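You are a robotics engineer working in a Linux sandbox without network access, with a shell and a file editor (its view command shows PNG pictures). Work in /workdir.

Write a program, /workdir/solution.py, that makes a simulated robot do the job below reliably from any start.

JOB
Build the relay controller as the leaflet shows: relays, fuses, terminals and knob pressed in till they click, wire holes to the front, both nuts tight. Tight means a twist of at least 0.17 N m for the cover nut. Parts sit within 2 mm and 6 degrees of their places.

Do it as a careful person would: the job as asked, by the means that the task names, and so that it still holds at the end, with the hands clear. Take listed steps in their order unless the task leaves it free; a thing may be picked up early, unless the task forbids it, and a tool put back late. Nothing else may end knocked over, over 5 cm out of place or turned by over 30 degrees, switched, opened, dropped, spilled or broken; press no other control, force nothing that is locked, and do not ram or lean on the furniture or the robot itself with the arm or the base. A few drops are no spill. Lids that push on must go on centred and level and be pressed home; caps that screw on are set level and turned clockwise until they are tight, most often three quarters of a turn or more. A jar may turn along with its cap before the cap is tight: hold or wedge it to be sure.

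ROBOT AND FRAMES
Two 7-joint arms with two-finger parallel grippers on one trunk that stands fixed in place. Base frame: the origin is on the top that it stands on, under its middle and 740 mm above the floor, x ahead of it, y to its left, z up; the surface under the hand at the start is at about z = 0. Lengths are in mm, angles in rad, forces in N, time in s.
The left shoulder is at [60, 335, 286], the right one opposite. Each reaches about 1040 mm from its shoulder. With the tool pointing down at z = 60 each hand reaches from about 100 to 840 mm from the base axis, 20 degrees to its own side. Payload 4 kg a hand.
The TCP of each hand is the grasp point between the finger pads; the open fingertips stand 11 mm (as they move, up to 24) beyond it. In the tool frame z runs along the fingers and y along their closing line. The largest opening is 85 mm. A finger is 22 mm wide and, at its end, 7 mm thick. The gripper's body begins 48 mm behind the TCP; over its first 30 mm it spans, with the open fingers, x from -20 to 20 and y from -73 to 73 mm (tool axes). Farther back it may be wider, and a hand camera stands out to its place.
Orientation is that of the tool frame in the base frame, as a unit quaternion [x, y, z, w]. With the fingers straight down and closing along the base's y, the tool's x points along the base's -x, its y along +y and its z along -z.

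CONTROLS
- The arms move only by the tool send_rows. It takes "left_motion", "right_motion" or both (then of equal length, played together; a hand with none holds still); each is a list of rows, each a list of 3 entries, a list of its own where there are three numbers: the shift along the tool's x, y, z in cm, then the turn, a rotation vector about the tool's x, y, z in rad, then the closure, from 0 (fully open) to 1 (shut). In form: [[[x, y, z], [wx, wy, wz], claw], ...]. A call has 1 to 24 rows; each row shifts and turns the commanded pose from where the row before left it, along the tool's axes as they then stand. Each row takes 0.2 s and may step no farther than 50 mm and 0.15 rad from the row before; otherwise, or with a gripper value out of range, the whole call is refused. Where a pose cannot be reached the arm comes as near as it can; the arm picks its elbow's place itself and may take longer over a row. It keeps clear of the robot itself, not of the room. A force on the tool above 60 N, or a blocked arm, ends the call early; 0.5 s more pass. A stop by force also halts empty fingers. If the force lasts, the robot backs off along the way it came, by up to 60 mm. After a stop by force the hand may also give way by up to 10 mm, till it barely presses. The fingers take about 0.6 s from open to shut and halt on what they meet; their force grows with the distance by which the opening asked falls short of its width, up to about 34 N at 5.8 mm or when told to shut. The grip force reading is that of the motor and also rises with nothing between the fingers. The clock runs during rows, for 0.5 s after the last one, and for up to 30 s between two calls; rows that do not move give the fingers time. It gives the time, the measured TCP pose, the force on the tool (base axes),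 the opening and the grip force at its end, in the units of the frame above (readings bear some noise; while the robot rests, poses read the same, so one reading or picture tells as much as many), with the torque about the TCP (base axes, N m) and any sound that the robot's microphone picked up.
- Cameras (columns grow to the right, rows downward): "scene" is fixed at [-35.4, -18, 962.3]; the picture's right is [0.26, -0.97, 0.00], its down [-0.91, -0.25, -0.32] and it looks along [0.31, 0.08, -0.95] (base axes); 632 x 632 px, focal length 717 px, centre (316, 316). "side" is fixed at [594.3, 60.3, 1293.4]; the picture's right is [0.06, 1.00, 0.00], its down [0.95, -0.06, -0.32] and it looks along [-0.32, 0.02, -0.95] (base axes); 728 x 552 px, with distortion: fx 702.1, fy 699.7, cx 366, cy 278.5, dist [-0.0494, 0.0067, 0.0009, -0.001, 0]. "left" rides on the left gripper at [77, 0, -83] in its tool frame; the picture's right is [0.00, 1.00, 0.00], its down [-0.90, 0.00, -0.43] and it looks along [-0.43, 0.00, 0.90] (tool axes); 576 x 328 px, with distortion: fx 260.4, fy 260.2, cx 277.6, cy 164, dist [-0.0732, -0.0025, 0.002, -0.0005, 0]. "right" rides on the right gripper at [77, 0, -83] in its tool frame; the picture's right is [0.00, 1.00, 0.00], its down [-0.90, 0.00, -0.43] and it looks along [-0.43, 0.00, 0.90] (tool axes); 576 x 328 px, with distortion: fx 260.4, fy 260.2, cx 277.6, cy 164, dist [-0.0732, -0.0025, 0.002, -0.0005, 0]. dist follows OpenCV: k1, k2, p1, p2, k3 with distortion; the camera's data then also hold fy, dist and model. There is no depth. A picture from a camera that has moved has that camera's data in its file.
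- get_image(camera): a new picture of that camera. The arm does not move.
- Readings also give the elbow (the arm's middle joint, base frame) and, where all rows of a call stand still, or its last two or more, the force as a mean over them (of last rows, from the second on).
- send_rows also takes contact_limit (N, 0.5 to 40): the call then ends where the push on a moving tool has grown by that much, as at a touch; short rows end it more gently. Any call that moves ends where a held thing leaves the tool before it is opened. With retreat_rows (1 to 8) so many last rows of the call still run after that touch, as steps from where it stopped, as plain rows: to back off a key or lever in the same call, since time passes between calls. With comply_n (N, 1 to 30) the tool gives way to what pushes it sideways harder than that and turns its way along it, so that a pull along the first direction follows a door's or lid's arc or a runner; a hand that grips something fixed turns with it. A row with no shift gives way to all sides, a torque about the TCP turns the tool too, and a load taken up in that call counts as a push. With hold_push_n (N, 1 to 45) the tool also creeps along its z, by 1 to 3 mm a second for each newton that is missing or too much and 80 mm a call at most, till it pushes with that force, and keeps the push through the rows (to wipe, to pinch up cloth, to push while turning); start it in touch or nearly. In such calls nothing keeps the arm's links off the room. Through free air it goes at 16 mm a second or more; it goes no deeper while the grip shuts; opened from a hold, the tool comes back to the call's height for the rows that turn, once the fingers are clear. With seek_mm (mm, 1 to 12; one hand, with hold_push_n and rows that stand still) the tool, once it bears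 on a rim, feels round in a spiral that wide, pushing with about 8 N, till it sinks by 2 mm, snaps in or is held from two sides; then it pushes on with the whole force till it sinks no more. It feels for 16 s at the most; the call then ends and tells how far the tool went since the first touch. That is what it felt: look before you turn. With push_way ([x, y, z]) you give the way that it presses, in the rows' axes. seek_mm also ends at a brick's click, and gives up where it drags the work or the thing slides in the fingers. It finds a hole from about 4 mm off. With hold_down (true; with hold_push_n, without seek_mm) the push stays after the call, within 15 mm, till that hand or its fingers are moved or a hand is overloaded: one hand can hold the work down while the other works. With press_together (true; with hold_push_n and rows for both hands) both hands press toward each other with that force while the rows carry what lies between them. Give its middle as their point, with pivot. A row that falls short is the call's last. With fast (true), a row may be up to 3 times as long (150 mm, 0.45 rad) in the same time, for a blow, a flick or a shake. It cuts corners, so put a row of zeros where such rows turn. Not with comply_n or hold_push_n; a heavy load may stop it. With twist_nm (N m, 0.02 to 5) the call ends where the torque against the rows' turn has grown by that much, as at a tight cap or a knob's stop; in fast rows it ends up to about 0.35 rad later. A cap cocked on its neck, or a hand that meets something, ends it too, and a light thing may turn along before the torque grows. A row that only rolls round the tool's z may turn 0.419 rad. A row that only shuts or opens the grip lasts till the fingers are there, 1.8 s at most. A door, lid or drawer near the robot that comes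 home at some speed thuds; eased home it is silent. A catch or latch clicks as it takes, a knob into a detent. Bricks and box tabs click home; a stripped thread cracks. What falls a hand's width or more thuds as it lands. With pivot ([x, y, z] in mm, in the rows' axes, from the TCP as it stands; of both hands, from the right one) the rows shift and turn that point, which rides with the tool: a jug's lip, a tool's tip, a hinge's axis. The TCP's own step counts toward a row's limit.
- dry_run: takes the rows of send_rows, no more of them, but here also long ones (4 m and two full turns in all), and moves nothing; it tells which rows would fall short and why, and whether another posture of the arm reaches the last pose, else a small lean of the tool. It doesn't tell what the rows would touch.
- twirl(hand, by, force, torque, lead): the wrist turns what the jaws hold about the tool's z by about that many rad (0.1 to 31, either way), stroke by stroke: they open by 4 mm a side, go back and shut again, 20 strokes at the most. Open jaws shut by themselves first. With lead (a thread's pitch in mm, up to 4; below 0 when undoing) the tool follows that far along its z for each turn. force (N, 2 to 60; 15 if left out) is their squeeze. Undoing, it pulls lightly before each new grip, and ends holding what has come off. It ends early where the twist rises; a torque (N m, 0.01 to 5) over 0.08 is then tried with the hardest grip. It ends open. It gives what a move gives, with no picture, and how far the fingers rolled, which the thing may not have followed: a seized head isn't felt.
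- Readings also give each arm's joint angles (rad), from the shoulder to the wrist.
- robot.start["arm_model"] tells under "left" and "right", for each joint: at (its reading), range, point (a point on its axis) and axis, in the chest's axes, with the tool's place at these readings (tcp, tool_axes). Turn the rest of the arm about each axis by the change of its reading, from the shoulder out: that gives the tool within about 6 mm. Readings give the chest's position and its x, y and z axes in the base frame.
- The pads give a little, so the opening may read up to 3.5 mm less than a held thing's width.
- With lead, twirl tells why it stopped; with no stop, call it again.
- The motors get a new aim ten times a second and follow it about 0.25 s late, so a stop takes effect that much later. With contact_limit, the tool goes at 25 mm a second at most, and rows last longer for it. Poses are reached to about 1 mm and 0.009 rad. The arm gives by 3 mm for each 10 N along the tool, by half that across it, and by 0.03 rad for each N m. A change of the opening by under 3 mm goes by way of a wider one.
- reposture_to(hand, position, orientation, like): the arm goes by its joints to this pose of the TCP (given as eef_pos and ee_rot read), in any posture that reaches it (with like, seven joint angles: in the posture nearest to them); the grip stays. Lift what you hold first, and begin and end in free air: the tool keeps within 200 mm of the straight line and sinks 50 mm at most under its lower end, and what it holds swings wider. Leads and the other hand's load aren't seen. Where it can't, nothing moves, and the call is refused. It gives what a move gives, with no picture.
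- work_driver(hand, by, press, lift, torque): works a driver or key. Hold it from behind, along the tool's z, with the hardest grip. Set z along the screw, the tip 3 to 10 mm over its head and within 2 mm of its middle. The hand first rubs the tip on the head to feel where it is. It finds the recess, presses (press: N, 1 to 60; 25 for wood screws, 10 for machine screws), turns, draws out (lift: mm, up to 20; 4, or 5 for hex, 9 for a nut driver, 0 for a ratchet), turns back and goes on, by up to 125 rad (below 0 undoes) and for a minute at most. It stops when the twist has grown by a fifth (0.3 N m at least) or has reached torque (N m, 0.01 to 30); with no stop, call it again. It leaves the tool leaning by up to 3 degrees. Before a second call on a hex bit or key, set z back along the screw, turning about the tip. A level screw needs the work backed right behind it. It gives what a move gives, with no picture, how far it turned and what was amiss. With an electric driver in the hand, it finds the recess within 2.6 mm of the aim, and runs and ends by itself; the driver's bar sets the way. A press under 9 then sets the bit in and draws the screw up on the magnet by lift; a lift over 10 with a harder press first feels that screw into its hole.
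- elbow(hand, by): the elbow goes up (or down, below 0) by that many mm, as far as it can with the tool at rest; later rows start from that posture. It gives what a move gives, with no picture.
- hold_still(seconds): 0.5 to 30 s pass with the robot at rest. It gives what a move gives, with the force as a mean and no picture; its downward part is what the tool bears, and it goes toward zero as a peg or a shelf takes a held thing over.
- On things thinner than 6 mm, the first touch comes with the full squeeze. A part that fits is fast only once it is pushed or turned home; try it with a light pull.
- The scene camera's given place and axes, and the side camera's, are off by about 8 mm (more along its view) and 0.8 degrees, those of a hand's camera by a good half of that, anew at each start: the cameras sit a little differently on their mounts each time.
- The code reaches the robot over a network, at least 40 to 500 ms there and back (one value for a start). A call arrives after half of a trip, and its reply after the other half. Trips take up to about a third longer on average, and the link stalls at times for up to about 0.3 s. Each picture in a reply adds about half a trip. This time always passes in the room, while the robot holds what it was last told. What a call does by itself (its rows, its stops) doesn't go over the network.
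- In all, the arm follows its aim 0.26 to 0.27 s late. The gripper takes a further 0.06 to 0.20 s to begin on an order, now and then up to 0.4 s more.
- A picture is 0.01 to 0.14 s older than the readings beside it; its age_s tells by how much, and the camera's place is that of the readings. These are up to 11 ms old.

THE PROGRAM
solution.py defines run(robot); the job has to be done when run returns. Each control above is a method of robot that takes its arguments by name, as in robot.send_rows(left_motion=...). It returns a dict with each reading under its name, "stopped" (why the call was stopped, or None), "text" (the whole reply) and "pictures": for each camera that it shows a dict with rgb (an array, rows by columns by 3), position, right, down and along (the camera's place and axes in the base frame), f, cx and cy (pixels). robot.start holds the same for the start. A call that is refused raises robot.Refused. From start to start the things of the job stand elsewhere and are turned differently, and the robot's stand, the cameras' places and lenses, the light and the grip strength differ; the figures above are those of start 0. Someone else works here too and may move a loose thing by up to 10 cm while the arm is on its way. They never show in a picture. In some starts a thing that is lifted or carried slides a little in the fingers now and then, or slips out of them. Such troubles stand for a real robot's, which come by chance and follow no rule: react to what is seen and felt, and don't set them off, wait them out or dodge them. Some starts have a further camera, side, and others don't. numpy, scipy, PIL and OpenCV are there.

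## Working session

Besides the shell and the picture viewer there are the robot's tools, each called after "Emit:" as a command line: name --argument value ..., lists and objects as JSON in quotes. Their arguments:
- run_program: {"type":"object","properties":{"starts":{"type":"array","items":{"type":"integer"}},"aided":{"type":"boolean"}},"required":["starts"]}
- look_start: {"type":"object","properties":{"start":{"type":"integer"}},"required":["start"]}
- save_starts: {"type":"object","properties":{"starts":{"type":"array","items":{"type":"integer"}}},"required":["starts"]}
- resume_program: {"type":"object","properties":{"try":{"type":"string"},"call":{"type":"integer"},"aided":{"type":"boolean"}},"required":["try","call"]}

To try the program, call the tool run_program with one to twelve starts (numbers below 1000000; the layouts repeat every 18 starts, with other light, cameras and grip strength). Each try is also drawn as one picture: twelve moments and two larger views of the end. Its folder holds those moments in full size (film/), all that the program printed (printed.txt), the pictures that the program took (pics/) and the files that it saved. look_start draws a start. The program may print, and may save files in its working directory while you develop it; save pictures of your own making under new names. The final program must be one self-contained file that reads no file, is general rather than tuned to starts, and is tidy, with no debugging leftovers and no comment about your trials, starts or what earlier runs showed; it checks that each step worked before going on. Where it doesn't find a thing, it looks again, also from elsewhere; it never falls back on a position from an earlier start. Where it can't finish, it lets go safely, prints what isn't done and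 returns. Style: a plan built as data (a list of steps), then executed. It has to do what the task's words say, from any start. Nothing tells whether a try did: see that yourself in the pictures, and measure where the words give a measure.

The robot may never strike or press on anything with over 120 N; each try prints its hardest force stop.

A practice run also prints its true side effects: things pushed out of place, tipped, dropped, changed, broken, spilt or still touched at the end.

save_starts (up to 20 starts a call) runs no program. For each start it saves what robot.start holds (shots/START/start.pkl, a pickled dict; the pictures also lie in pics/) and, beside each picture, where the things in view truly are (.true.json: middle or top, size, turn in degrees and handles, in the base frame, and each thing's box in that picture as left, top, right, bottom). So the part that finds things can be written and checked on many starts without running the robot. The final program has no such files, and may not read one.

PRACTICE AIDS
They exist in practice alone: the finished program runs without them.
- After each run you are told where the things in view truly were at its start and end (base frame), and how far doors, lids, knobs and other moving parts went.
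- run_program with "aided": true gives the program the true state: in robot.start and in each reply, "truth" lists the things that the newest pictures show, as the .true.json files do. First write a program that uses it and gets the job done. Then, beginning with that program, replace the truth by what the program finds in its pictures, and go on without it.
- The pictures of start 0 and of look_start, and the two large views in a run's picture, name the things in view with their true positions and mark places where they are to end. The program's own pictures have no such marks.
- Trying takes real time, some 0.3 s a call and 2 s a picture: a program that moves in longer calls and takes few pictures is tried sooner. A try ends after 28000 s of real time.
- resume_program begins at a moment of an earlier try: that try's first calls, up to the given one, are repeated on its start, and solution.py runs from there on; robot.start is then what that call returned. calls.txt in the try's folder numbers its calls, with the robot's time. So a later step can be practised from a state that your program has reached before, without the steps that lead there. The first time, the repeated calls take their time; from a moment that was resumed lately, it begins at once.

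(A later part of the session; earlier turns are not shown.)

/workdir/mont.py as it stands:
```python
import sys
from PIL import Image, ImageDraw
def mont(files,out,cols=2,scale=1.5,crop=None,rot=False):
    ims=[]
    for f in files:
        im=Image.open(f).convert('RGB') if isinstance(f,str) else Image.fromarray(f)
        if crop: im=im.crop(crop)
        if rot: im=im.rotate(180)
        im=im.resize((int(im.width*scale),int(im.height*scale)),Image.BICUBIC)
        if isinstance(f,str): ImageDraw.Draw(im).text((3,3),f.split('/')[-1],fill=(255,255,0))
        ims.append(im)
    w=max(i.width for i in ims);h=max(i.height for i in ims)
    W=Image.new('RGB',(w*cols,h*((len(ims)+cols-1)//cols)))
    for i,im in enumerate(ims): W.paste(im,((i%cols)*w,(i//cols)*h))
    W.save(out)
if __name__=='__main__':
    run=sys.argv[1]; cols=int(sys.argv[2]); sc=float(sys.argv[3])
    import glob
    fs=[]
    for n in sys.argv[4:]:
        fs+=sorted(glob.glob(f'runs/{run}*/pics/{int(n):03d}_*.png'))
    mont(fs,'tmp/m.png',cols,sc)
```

View /workdir/tmp/m1.png

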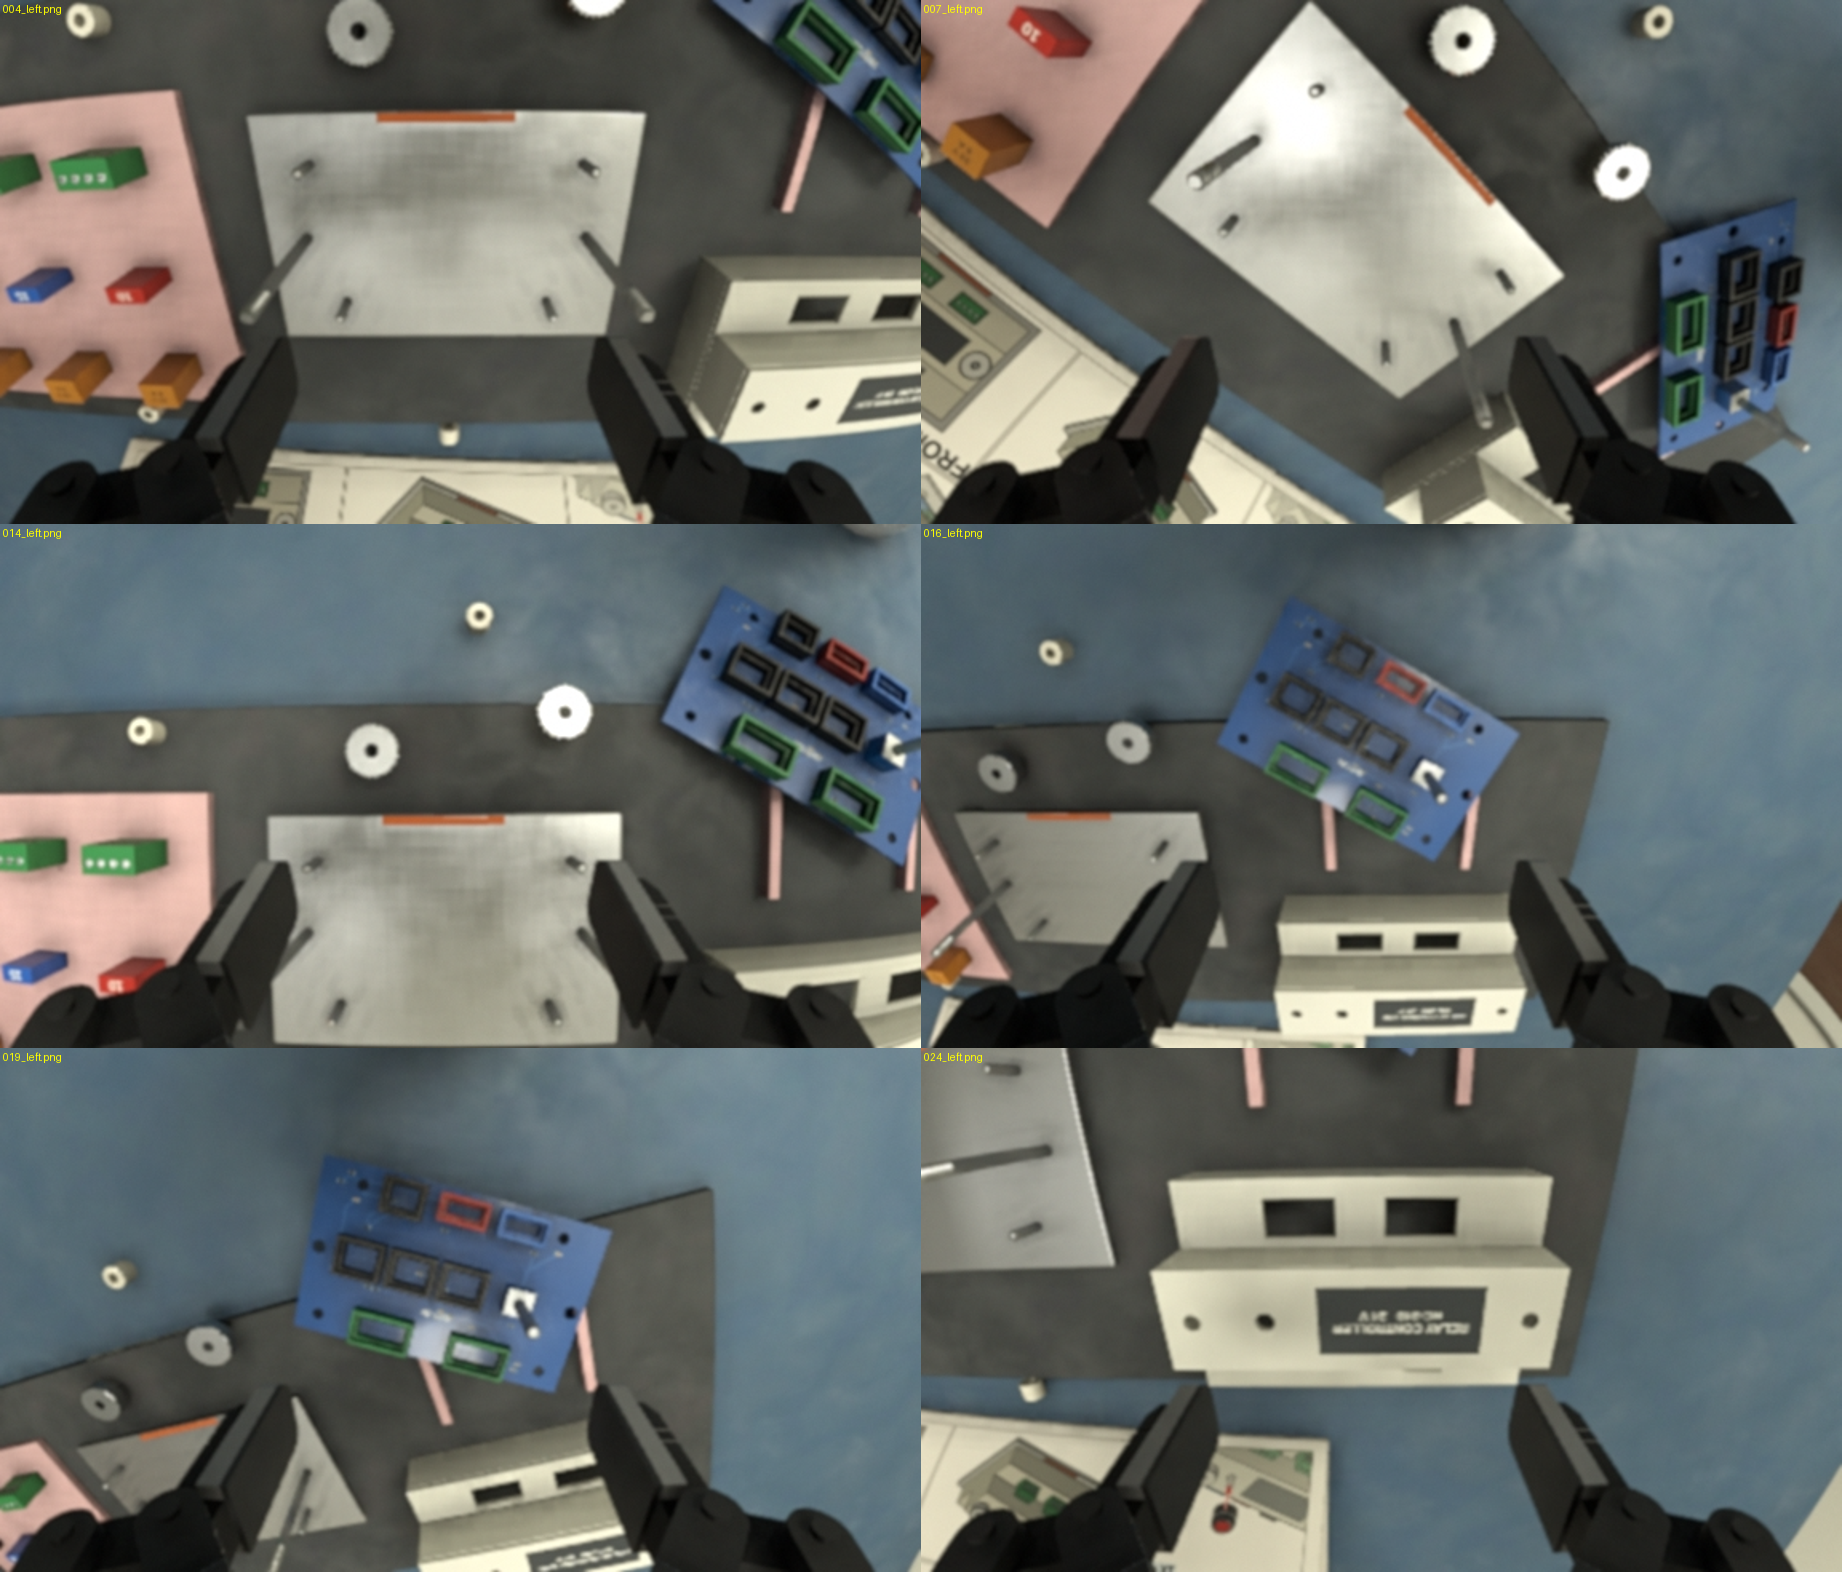

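View /workdir/tmp/m.png

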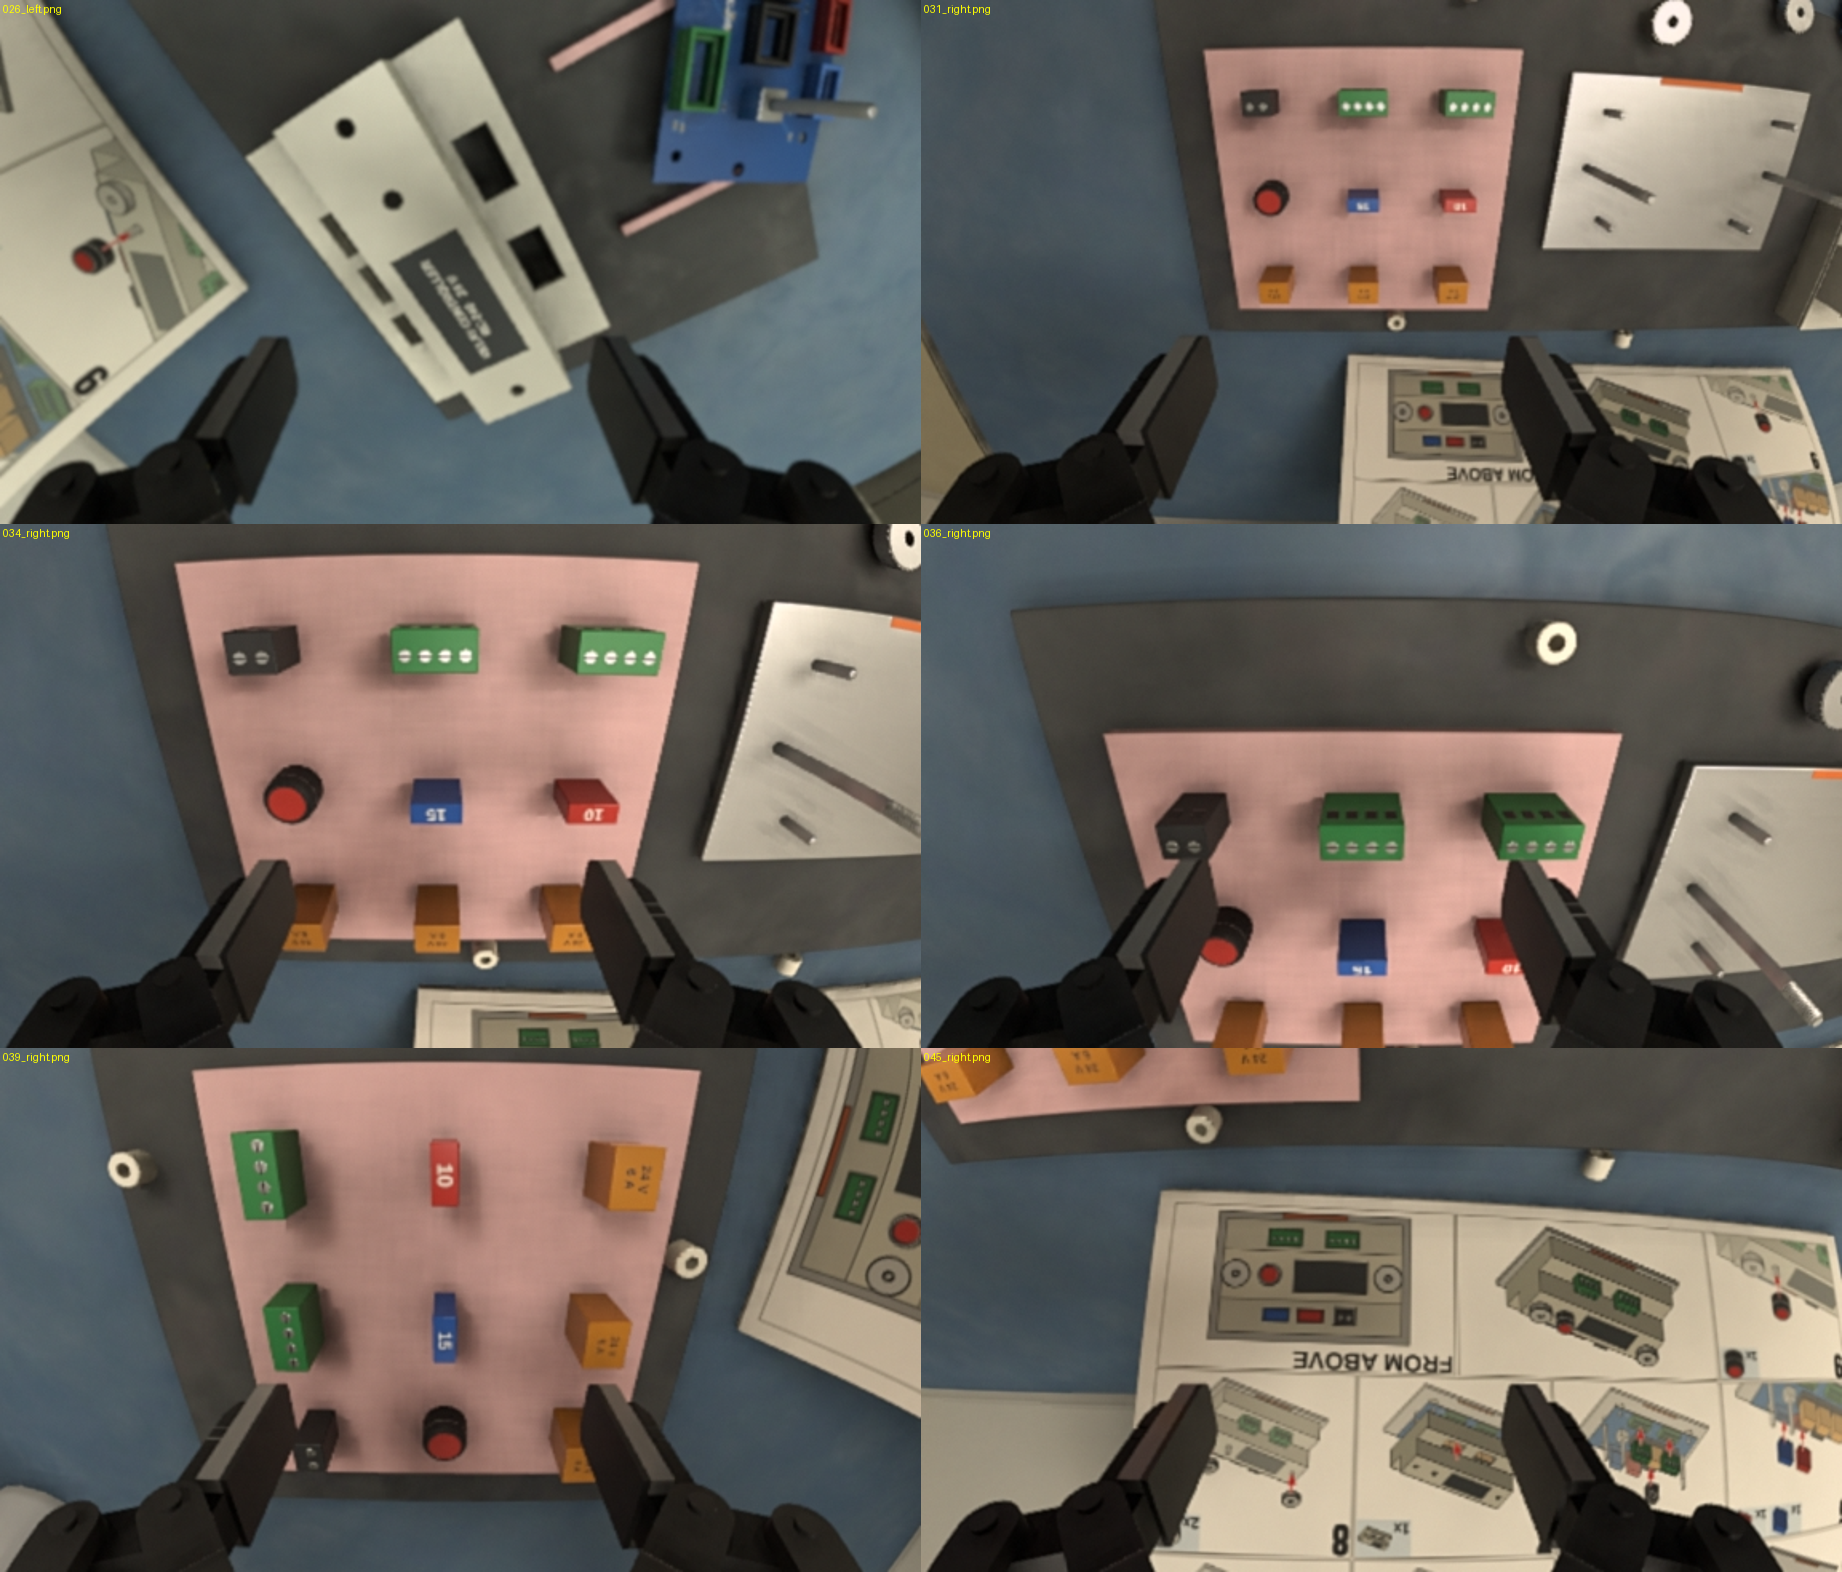

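```bash
cd /workdir; python3 - <<'E'
import pickle,numpy as np
from scipy.spatial.transform import Rotation as Rot
np.set_printoptions(precision=4,suppress=True,linewidth=150)
L=pickle.load(open('runs/003_start0/log.pkl','rb'))
for tag,side,r,last in L:
    p=r['pictures'][side]
    R=Rot.from_quat(last[side+'_ee_rot']);t=np.array(last[side+'_eef_pos'])
    print(tag,side,np.round(R.inv().apply(p['position']-t),1),R.inv().apply(p['right']),R.inv().apply(p['along']),p['age_s'], last[side+'_joint angles'])
print(L[0][2]['text'],L[0][2]['taken'])
print(L[7][3]['text'])
for i in range(0,18):
  s=pickle.load(open(f'shots/{i}/start.pkl','rb'))
  o=[]
  for side in ['left','right']:
    p=s['pictures'][side];R=Rot.from_quat(s[side+'_ee_rot']);t=np.array(s[side+'_eef_pos'])
    o+=[np.round(R.inv().apply(p['position']-t),1),R.inv().apply(p['along'])]
  print(i,*o)
E
```

```text
plate left [ 77.4   0.4 -83.2] [0.001  1.     0.0034] [-0.4299 -0.0026  0.9028] 0.032 [0.291, 0.351, -0.611, 1.88, 0.239, 0.986, 2.135]
plate left [ 77.9   0.1 -83.5] [0.0011 1.     0.0029] [-0.4317 -0.0021  0.902 ] 0.041 [0.368, 0.49, -0.541, 2.0, 0.365, 0.747, 2.011]
plate left [ 77.4   0.3 -83.1] [ 0.0002  1.     -0.0005] [-0.4299  0.0006  0.9028] 0.044 [0.511, 0.445, -0.34, 2.016, 0.22, 0.71, 1.367]
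plate left [ 76.4   0.7 -83. ] [-0.0002  1.     -0.0014] [-0.4296  0.0013  0.903 ] 0.028 [0.679, 0.424, -0.11, 2.019, 0.066, 0.7, 0.737]
plate left [ 77.8  -0.5 -82.9] [0.0045 1.     0.001 ] [-0.4294  0.001   0.9032] 0.038 [0.377, 0.485, -0.527, 2.004, 0.36, 0.745, 2.021]
plate left [ 77.5  -0.5 -82.6] [-0.0007  1.      0.0004] [-0.4299 -0.0006  0.9029] 0.053 [0.185, 0.723, -0.665, 1.815, 0.129, 1.049, 2.276]
board left [ 77.5  -0.6 -83.4] [-0.0005  1.     -0.0014] [-0.4283  0.001   0.9036] 0.044 [-0.372, -0.082, -0.698, 2.489, -0.073, 0.712, 2.873]
board left [ 77.3  -0.7 -83.3] [0.0021 1.     0.    ] [-0.4296  0.0008  0.9031] 0.032 [-0.899, 0.164, -1.388, 2.532, 0.298, 0.604, 2.681]
board left [ 77.5   0.2 -83.2] [0.0003 1.     0.0024] [-0.4299 -0.002   0.9029] 0.028 [-0.873, 0.386, -1.553, 2.532, 0.618, 0.71, 1.977]
cover left [ 78.2  -0.4 -83.2] [ 0.001   1.     -0.0019] [-0.4333  0.0021  0.9013] 0.024 [-0.693, 0.688, -1.213, 2.08, 0.799, 0.965, 2.183]
cover left [ 78.2   0.2 -83.4] [-0.0014  1.      0.001 ] [-0.4267 -0.0015  0.9045] 0.045 [-0.545, 0.511, -0.925, 2.1, 0.579, 0.803, 1.347]
cover left [ 77.1  -0.3 -83.4] [0.0019 1.     0.0003] [-0.4277  0.0006  0.9039] 0.043 [-1.216, 0.438, -1.768, 1.883, 0.436, 1.363, 2.477]
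pad right [ 75.1   0.3 -82.8] [0.0004 1.     0.0004] [-0.4294 -0.0001  0.9031] 0.045 [-0.038, 0.305, -0.754, 1.976, 0.258, 0.955, 2.299]
pad right [ 76.    0.7 -82.6] [-0.0009  1.      0.0002] [-0.4324 -0.0005  0.9016] 0.031 [0.122, 0.52, -0.597, 2.128, 0.492, 0.63, 2.077]
pad right [ 75.6  -0.  -82.4] [0.0009 1.     0.0023] [-0.4273 -0.0016  0.904 ] 0.052 [0.262, 0.49, -0.532, 2.304, 0.564, 0.468, 1.887]
pad right [ 76.9   0.5 -82.9] [ 0.0035  1.     -0.0006] [-0.4322  0.0021  0.9018] 0.042 [0.463, 0.447, -0.129, 2.145, 0.096, 0.56, 0.906]
leaf right [ 75.7  -0.5 -82. ] [-0.0045  1.     -0.0023] [-0.4324  0.0003  0.9017] 0.043 [0.667, 0.333, -0.513, 1.854, 0.824, 0.939, 1.52]
leaf right [ 75.7   0.8 -82.4] [-0.0005  1.      0.0034] [-0.4285 -0.0033  0.9035] 0.036 [0.504, 0.49, -0.389, 1.944, 0.932, 0.634, 1.571]
leaf right [ 76.1  -0.4 -82.5] [ 0.0014  1.     -0.0001] [-0.4286  0.0008  0.9035] 0.048 [0.71, 0.682, -0.426, 1.578, 0.869, 0.881, 1.56]
taken 
t: 21.9
left_eef_pos: [219.6, 264.2, 133.7]
left_ee_rot: [0.137, 0.991, 0.003, 0.0]
left_contact_force: [0.2, 0.2, -0.5]
left_moment: [0.0, 0.0, 0.0]
left_grip_width: 85.2
left_grip_force: 0.1
left_joint angles: [-0.899, 0.164, -1.388, 2.532, 0.298, 0.604, 2.681]
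left_elbow: [89.4, 382.3, 701.0]
left hand out of reach, approached as far as the arm can: row 3 (row 3: joint 4 at its end (1 is at the shoulder); short by 11.0 mm and 0.122 rad)
right_eef_pos: [431.4, -159.8, 292.1]
right_ee_rot: [0.0, 1.0, 0.001, 0.0]
right_contact_force: [0.0, -0.5, -0.7]
right_moment: [0.02, 0.0, 0.01]
right_grip_width: 85.2
right_grip_force: 0.1
right_joint angles: [-0.112, 0.344, -0.74, 1.588, 0.237, 1.3, 2.478]
right_elbow: [195.4, -352.5, 685.0]
left joints allow a turn about the tool's z of: [1.745, -5.934]
chest position: [0.0, 0.1, 286.0]
chest axes: [[1.0, 0.0, 0.0], [0.0, 1.0, 0.0], [0.0, 0.0, 1.0]]
0 [ 77.6  -0.4 -83.3] [-0.43   -0.0008  0.9029] [ 75.8   0.6 -82.5] [-0.4309 -0.0019  0.9024]
1 [ 77.6  -0.2 -83.3] [-0.43    0.001   0.9028] [ 75.8   0.4 -82.9] [-0.4292  0.0016  0.9033]
2 [ 77.   -0.7 -83.4] [-0.4302 -0.001   0.9027] [ 76.5   1.3 -82.9] [-0.4295 -0.0006  0.9031]
3 [ 76.3  -0.8 -83.1] [-0.431  -0.0004  0.9023] [ 77.6   1.  -82.8] [-0.4303 -0.0008  0.9027]
4 [ 76.8   0.6 -83.1] [-0.4296 -0.0016  0.903 ] [ 77.5  -0.6 -82.6] [-0.4293 -0.0007  0.9031]
5 [ 76.6   0.5 -83.2] [-0.4315  0.0006  0.9021] [ 76.7  -0.9 -81.8] [-0.4299  0.0014  0.9029]
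6 [ 76.2   0.3 -83.4] [-0.4301 -0.0001  0.9027] [ 78.   -0.4 -82.8] [-0.4289  0.      0.9034]
7 [ 76.    0.2 -83.2] [-0.4289  0.0003  0.9033] [ 77.8  -0.4 -82.9] [-0.4284  0.0013  0.9036]
8 [ 76.5   0.7 -83.2] [-0.4319  0.0006  0.9019] [ 77.2  -0.9 -82.6] [-0.432   0.0008  0.9018]
9 [ 76.5  -0.5 -82.8] [-0.4313  0.0006  0.9022] [ 77.9   0.8 -82.8] [-0.43    0.0002  0.9028]
10 [ 77.1  -0.6 -83.1] [-0.4302 -0.0018  0.9027] [ 76.1   0.7 -82.7] [-0.4304  0.      0.9026]
11 [ 77.6  -0.2 -83.1] [-0.4307 -0.0004  0.9025] [ 75.6  -0.2 -82.7] [-0.4299 -0.0007  0.9029]
12 [ 77.5   0.6 -83. ] [-0.4317  0.0004  0.902 ] [ 76.4  -1.1 -82.7] [-0.4313 -0.0006  0.9022]
13 [ 76.6  -0.6 -83.4] [-0.4297 -0.0006  0.9031] [ 76.7   1.2 -82.8] [-0.4303  0.0004  0.9027]
14 [ 77.3   0.  -83. ] [-0.432   0.0003  0.9018] [ 76.   -0.3 -82.6] [-0.4325  0.0005  0.9016]
15 [ 77.1   0.4 -83.1] [-0.4296  0.0015  0.903 ] [ 76.1  -0.9 -83.1] [-0.4293  0.0019  0.9032]
16 [ 76.4   0.6 -83. ] [-0.4313 -0.0018  0.9022] [ 77.6  -0.9 -83. ] [-0.4311 -0.0012  0.9023]
17 [ 76.7   0.4 -83. ] [-0.4303  0.0018  0.9026] [ 77.7  -1.  -82.7] [-0.4309  0.0006  0.9024]
```

```bash
cd /workdir; cat > dev.py <<'E'
import pickle,numpy as np,cv2,json,glob
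from PIL import Image
from scipy.spatial.transform import Rotation as Rot
np.set_printoptions(precision=3,suppress=True,linewidth=170)
class Cam:
    def __init__(s,p):
        s.rgb=p['rgb'];s.c=np.array(p['position'],float)
        R=np.array([p['right'],p['down'],p['along']],float).T
        u,_,v=np.linalg.svd(R);s.R=u@v
        s.f=np.array([p['f'],p.get('fy',p['f'])]);s.pp=np.array([p['cx'],p['cy']]);s.d=np.array(p.get('dist',[0]*5),float)
    def proj(s,P):
        q=(P-s.c)@s.R
        x=q[...,0]/q[...,2];y=q[...,1]/q[...,2]
        k1,k2,p1,p2,k3=s.d;r=x*x+y*y;g=1+r*(k1+r*(k2+r*k3))
        return np.stack([x*g+2*p1*x*y+p2*(r+2*x*x),y*g+p1*(r+2*y*y)+2*p2*x*y],-1)*s.f+s.pp
def load(run,n):
    f=sorted(glob.glob(f'runs/{run}*/pics/{n:03d}_*.png'))[0]
    p=json.load(open(f[:-4]+'.json'));p['rgb']=np.array(Image.open(f).convert('RGB'));return p
def rect(cam,x0,x1,y0,y1,z,s,grid=10):
    # natural view: up=+x, right=-y
    X,Y=np.meshgrid(np.arange(x1,x0,-1/s),np.arange(y1,y0,-1/s),indexing='ij')
    uv=cam.proj(np.stack([X,Y,X*0+z],-1)).astype(np.float32)
    im=cv2.remap(cam.rgb,uv[...,0],uv[...,1],cv2.INTER_CUBIC)
    for x in range(int(np.ceil(x0/grid))*grid,int(x1),grid):
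        r=int((x1-x)*s);cv2.line(im,(0,r),(8,r),(255,255,0));cv2.putText(im,str(x),(10,r+4),0,.35,(255,255,0))
    for y in range(int(np.ceil(y0/grid))*grid,int(y1),grid):
        r=int((y1-y)*s);cv2.line(im,(r,0),(r,8),(255,255,0));cv2.putText(im,str(y),(r-10,20),0,.35,(255,255,0))
    return im
E
python3 - <<'E'
from dev import *
from mont import mont
mont([rect(Cam(load('003',4)),270,410,-25,165,12,4.5),rect(Cam(load('003',34)),250,450,-250,-40,14,4),rect(Cam(load('003',24)),330,460,190,380,66,4.5),rect(Cam(load('003',19)),130,300,170,350,20,4.8)],'tmp/m.png',2,1)
E
```

```text
(no output)
```

View /workdir/tmp/m.png

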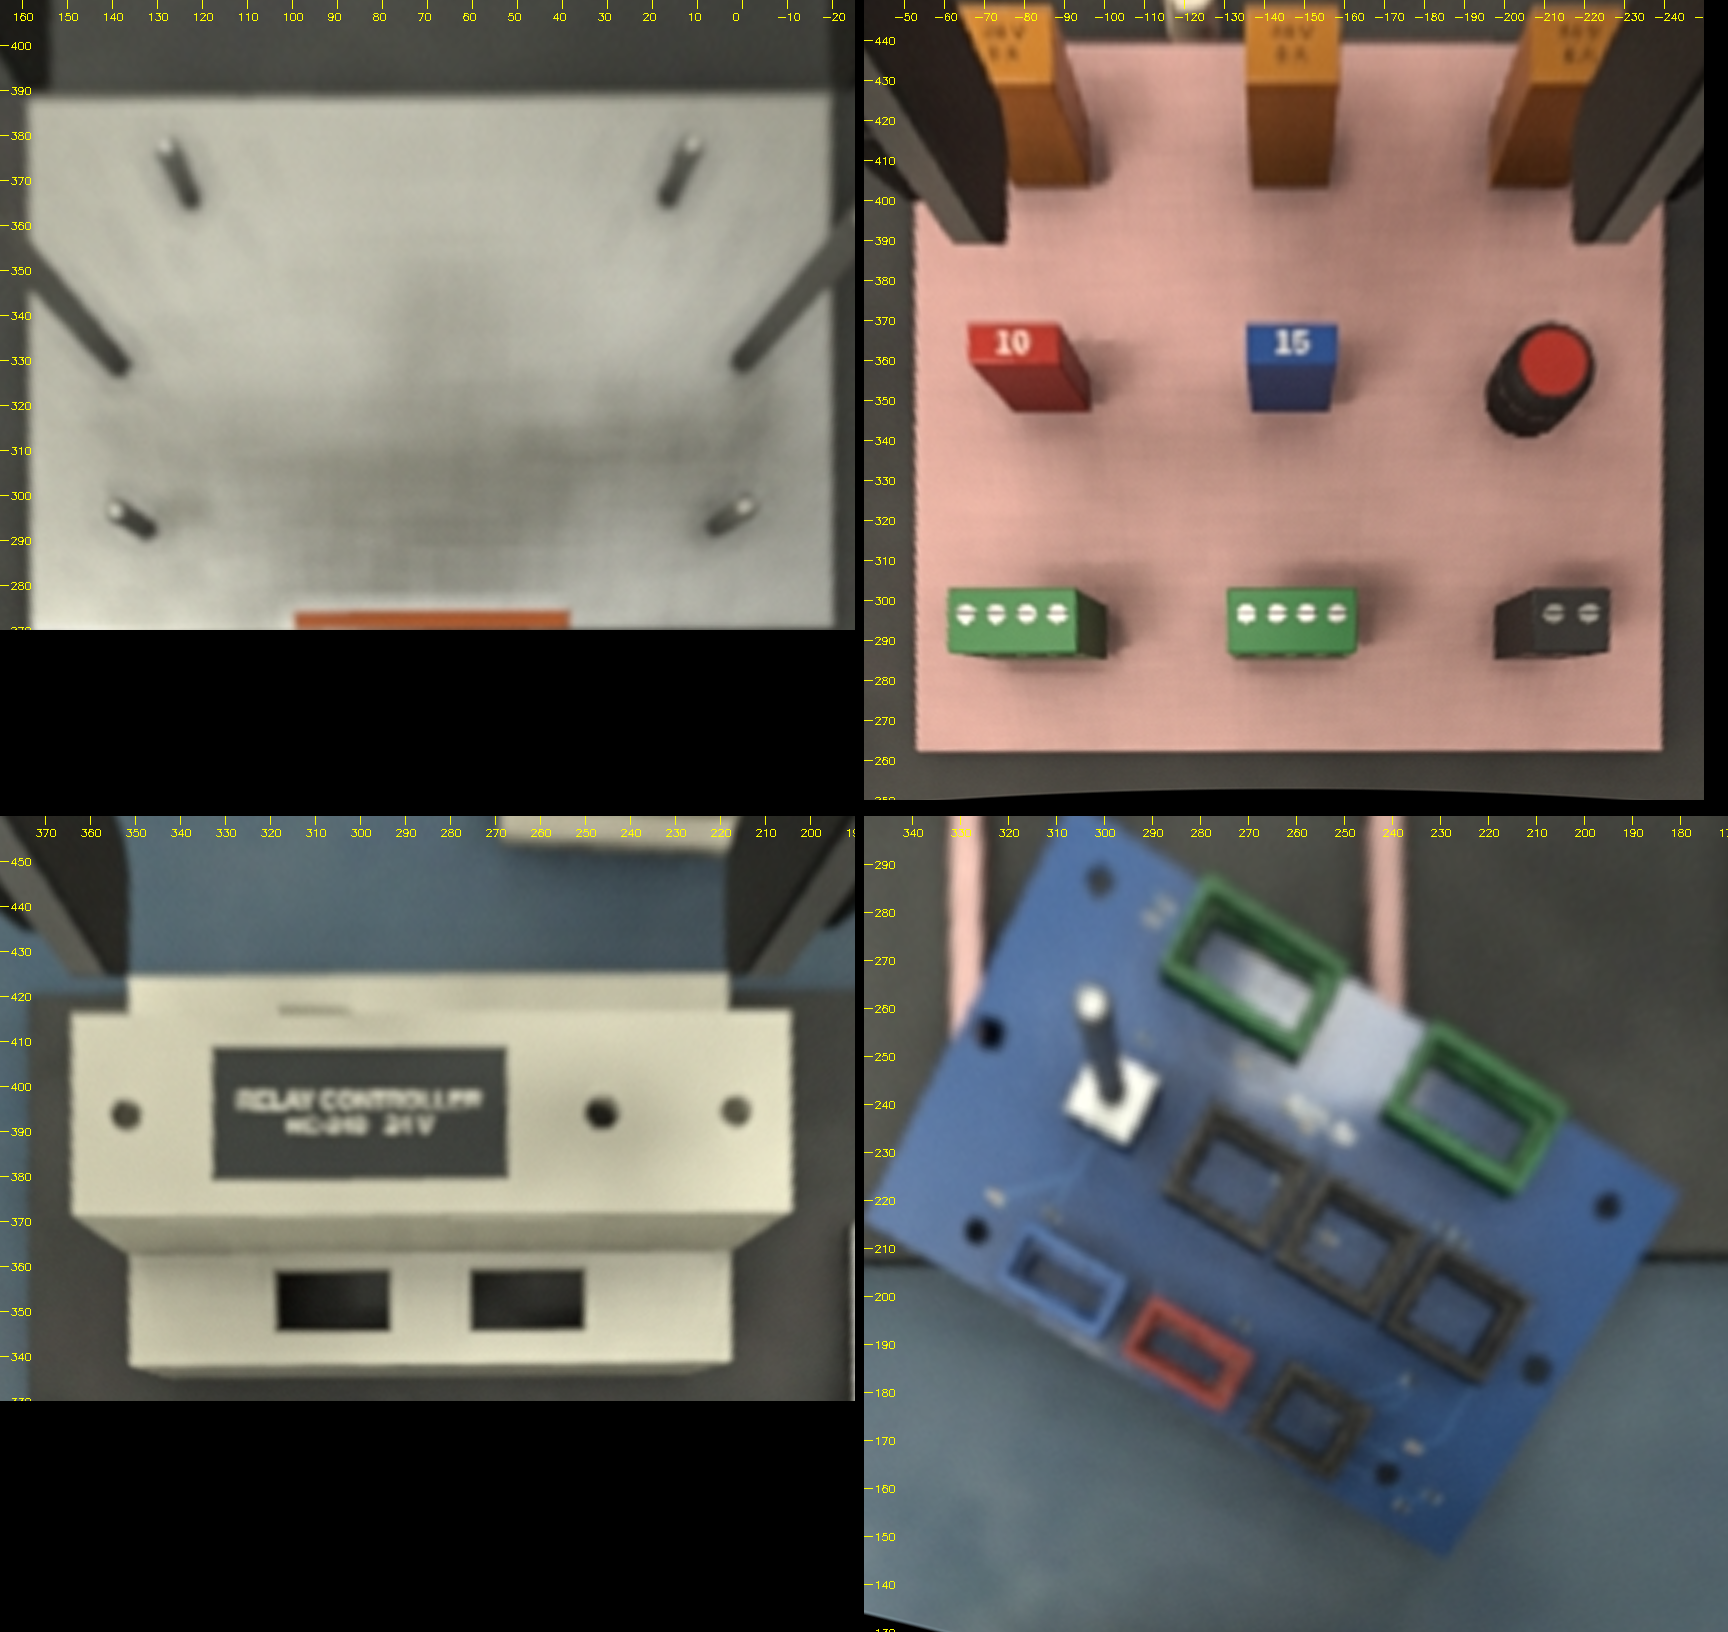

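```bash
cd /workdir; cat > explore_base.py <<'E'
import numpy as np, pickle, time
from scipy.spatial.transform import Rotation as Rot
np.set_printoptions(precision=3,suppress=True,linewidth=170)
def down(yaw=0.0, pitch=0.0, roll=0.0):
    return Rot.from_euler('z', yaw, degrees=True) * Rot.from_quat([0,1,0,0]) * Rot.from_euler('y', pitch, degrees=True)* Rot.from_euler('x', roll, degrees=True)
LOG=[]
class Arm:
    def __init__(s, robot, side):
        s.r=robot; s.side=side; s.last=robot.start; s.claw=0.0
    def pose(s):
        return np.array(s.last[s.side+'_eef_pos']), Rot.from_quat(s.last[s.side+'_ee_rot'])
    def rows(s,rows,tag='',**kw):
        s.last=s.r.send_rows(**{s.side+'_motion':rows},**kw)
        s.show(tag)
    def show(s,tag):
        l=s.last;S=s.side
        extra=[x for x in l['text'].split('\n') if not x.startswith(('t:','left_','right_','chest','left joints','right joints'))]
        print(S[0],tag,'->',l[S+'_eef_pos'],l[S+'_ee_rot'],'F',l[S+'_contact_force'],'w',l[S+'_grip_width'],l[S+'_grip_force'],l['stopped'],'t',l['t'],extra,[k for k in l if not k.startswith(('left_','right_','chest')) and k not in('t','stopped','text','pictures','truth')])
    def go(s,p,R,step=40,**kw):
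        p=np.array(p,float)
        p0,R0=s.pose()
        rv=(R0.inv()*R).as_rotvec()
        n=int(max(1,np.ceil(np.linalg.norm(p-p0)/step),np.ceil(np.linalg.norm(rv)/0.14)))
        rows=[];Rc=R0
        for i in range(n):
            rows.append([(Rc.inv().apply((p-p0)/n)/10).tolist(),(rv/n).tolist(),s.claw])
            Rc=Rc*Rot.from_rotvec(rv/n)
        for i in range(0,n,24):
            s.rows(rows[i:i+24],'go %s'%p,**kw)
    def grip(s,c,n=1):
        s.claw=c;s.rows([[[0,0,0],[0,0,0],c]]*n,'grip %.2f'%c)
    def look(s,tag):
        r=s.r.get_image(camera=s.side)
        p=r['pictures'][s.side]
        print('  look',len(LOG),tag,p['position'],p['along'],p['right'])
        LOG.append((tag,s.side,dict(r),dict(s.last)))
    def view(s,target,dist,yaw,pitch,tag):
        R=down(yaw,pitch)
        cam=np.array(target)-dist*R.apply([-0.43,0,0.903])
        s.go(cam-R.apply([77,0,-83]),R);s.look(tag)
def save(): pickle.dump(LOG,open('log.pkl','wb'))
E
cat explore_base.py > solution.py; cat >> solution.py <<'E'
def run(robot):
    L=Arm(robot,'left');R=Arm(robot,'right')
    L.go([350,330,330],down())
    R.go([330,-30,200],down());R.look('m')
    Z=[[0,0,0],[0,0,0],0]
    R.rows([Z],'zero');R.look('m')
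    R.rows([Z]*3,'zero');R.look('m')
    for d in (0.03,0.03,0.03,-0.03,-0.03,0.1,-0.1):
        R.rows([[[d,0,0],[0,0,0],0]],'dx %s'%d);R.look('m')
    for d in (0.003,0.003,0.003,-0.009):
        R.rows([[[0,0,0],[0,0,d],0]],'dr %s'%d);R.look('m')
    for c in (0.25,0.5,0.6,0.7,0.8,0.9,1.0,0.7,0):
        R.grip(c);R.look('grip')
    for yaw,pitch,d in [(0,0,220),(0,20,230),(-60,0,220),(-120,0,220),(-180,0,220),(-90,-20,220),(-30,-20,220)]:
        R.view([330,-30,12],d,yaw,pitch,'plate')
    for yaw,pitch,d in [(0,0,190),(-45,0,190),(-90,0,190),(-135,0,190),(-180,0,190),(-180,20,200),(-120,-20,190),(-60,-25,190),(-60,20,200),(0,-10,190)]:
        R.view([248,189,22],d,yaw,pitch,'board')
    R.go([330,-30,200],down());
    for yaw,pitch,d in [(0,0,190),(0,20,200),(-60,0,190),(-120,0,190),(-150,0,190),(-60,-20,190)]:
        R.view([350,-245,25],d,yaw,pitch,'pad')
    R.go([330,-330,250],down());
    for yaw,pitch,d in [(0,0,190),(0,20,200),(60,0,190),(120,0,190),(180,15,190),(60,-20,190)]:
        L.view([396,185,50],d,yaw,pitch,'cover')
    save()
E
```

```text
(no output)
```

Emit:
run_program --starts '[15]'

```text
start 15: the program ran to its end; ended at 115 s after 107 calls; force stops 0; side effects: none; picture: runs/004_start15/film.png
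truly, at the start (base frame, mm): spacer middle [478.0, 224.0, 6.0], turned 93.0 degrees; spacer middle [419.0, -110.0, 14.0], turned -142.0 degrees; spacer middle [207.0, -169.0, 6.0], turned -6.0 degrees; spacer middle [98.0, -58.0, 6.0], turned -23.0 degrees; controller board middle [248.0, 189.0, 45.0], turned -53.0 degrees; controller cover middle [396.0, 185.0, 37.0], turned -90.0 degrees; plug-in relay middle [410.0, -185.0, 26.0], turned -90.0 degrees; plug-in relay middle [410.0, -245.0, 26.0], turned -90.0 degrees; plug-in relay middle [410.0, -305.0, 26.0], turned -90.0 degrees; green terminal middle [290.0, -185.0, 25.0], turned -90.0 degrees; green terminal middle [290.0, -245.0, 25.0], turned -90.0 degrees; supply terminal middle [290.0, -305.0, 25.0], turned -90.0 degrees; red fuse middle [350.0, -185.0, 24.0], turned -90.0 degrees; blue fuse middle [350.0, -245.0, 24.0], turned -90.0 degrees; cover nut middle [226.0, -42.0, 15.0], turned -159.0 degrees; cover nut middle [221.0, -127.0, 15.0], turned -6.0 degrees
truly, at the end (base frame, mm): spacer middle [478.0, 224.0, 6.0], turned 93.0 degrees; spacer middle [419.0, -110.0, 14.0], turned -142.0 degrees; spacer middle [207.0, -169.0, 6.0], turned -6.0 degrees; spacer middle [98.0, -58.0, 6.0], turned -23.0 degrees; controller board middle [248.0, 189.0, 45.0], turned -53.0 degrees; controller cover middle [396.0, 185.0, 37.0], turned -90.0 degrees; plug-in relay middle [410.0, -185.0, 26.0], turned -90.0 degrees; plug-in relay middle [410.0, -245.0, 26.0], turned -90.0 degrees; plug-in relay middle [410.0, -305.0, 26.0], turned -90.0 degrees; green terminal middle [290.0, -185.0, 25.0], turned -90.0 degrees; green terminal middle [290.0, -245.0, 25.0], turned -90.0 degrees; supply terminal middle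 [290.0, -305.0, 25.0], turned -90.0 degrees; red fuse middle [350.0, -185.0, 24.0], turned -90.0 degrees; blue fuse middle [350.0, -245.0, 24.0], turned -90.0 degrees; cover nut middle [226.0, -42.0, 15.0], turned -159.0 degrees; cover nut middle [221.0, -127.0, 15.0], turned -6.0 degrees
, -241.0, 113.5] [0.866, 0.5, -0.003, -0.002] F [-0.6, 0.2, 0.5] w 85.0 0.1 None t 89.2 [] ["right joints allow a turn about the tool's z of"]
  look 43 pad [ 392.1 -175.6  195.7] [-0.221 -0.372 -0.902] [ 0.868 -0.497 -0.007]
r go [ 354.07 -242.65  113.57] -> [353.6, -242.4, 113.6] [0.966, 0.26, 0.0, -0.001] F [0.5, 0.4, 0.7] w 85.0 0.0 None t 91.1 [] ["right joints allow a turn about the tool's z of"]
  look 44 pad [ 420.3 -205.   196.6] [-0.372 -0.213 -0.903] [ 0.504 -0.864 -0.004]
r go [ 332.645 -214.941  106.621] -> [332.7, -214.8, 106.7] [0.492, 0.853, -0.088, 0.152] F [0.8, 0.8, 1.0] w 85.0 0.1 None t 94.6 [] ["right joints allow a turn about the tool's z of"]
  look 45 pad [ 283.  -128.5  157.5] [ 0.356 -0.619 -0.7  ] [ 0.866  0.5   -0.001]
r go [ 330. -330.  250.] -> [329.7, -330.5, 250.2] [0.0, 1.0, 0.003, 0.002] F [-0.3, 0.5, -1.0] w 85.0 0.2 None t 98.1 [] ["right joints allow a turn about the tool's z of"]
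l go [391.3  185.   138.57] -> [390.7, 186.2, 138.2] [0.0, 1.0, 0.002, -0.001] F [-0.2, -0.4, -0.7] w 85.4 0.1 None t 100.2 [] ["left joints allow a turn about the tool's z of"]
  look 46 cover [313.1 186.5 221.2] [ 0.429  0.003 -0.903] [-0.001  1.     0.003]
l go [420.924 185.    144.792] -> [421.1, 183.9, 146.2] [0.001, 0.985, 0.0, -0.171] F [0.4, -0.3, -0.3] w 85.4 0.2 None t 101.9 [] ["left joints allow a turn about the tool's z of"]
  look 47 cover [376.3 184.9 250.1] [ 0.101 -0.    -0.995] [-0.  1. -0.]
l go [393.65 180.93 138.57] -> [394.8, 181.8, 137.5] [-0.501, 0.866, 0.001, -0.004] F [0.2, -0.4, 0.0] w 85.4 0.0 None t 104.6 [] ["left joints allow a turn about the tool's z of"]
  look 48 cover [356.8 115.4 221.5] [ 0.208  0.37  -0.905] [-0.868  0.496  0.003]
l go [398.35 180.93 138.57] -> [398.3, 180.5, 139.2] [0.866, -0.5, 0.002, 0.0] F [-0.1, 0.5, 0.7] w 85.4 0.0 None t 107.2 [] ["left joints allow a turn about the tool's z of"]
  look 49 cover [436.  115.  222.4] [-0.214  0.371 -0.903] [-0.865 -0.502 -0.002]
l go [377.616 185.    136.768] -> [377.3, 184.9, 136.9] [0.991, 0.001, 0.133, -0.001] F [-0.1, -0.8, -0.4] w 85.4 0.0 None t 109.9 [] ["left joints allow a turn about the tool's z of"]
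  look 50 cover [429.4 185.4 237.2] [-0.178  0.004 -0.984] [ 0.001 -1.    -0.005]
l go [378.645 154.941 131.621] -> [379.7, 154.4, 130.8] [-0.49, 0.854, 0.089, 0.149] F [-0.2, 0.8, -0.8] w 85.4 0.1 None t 114.2 [] ["left joints allow a turn about the tool's z of"]
  look 51 cover [329.   67.8 182.6] [ 0.354  0.619 -0.701] [-0.865  0.502  0.007]
```

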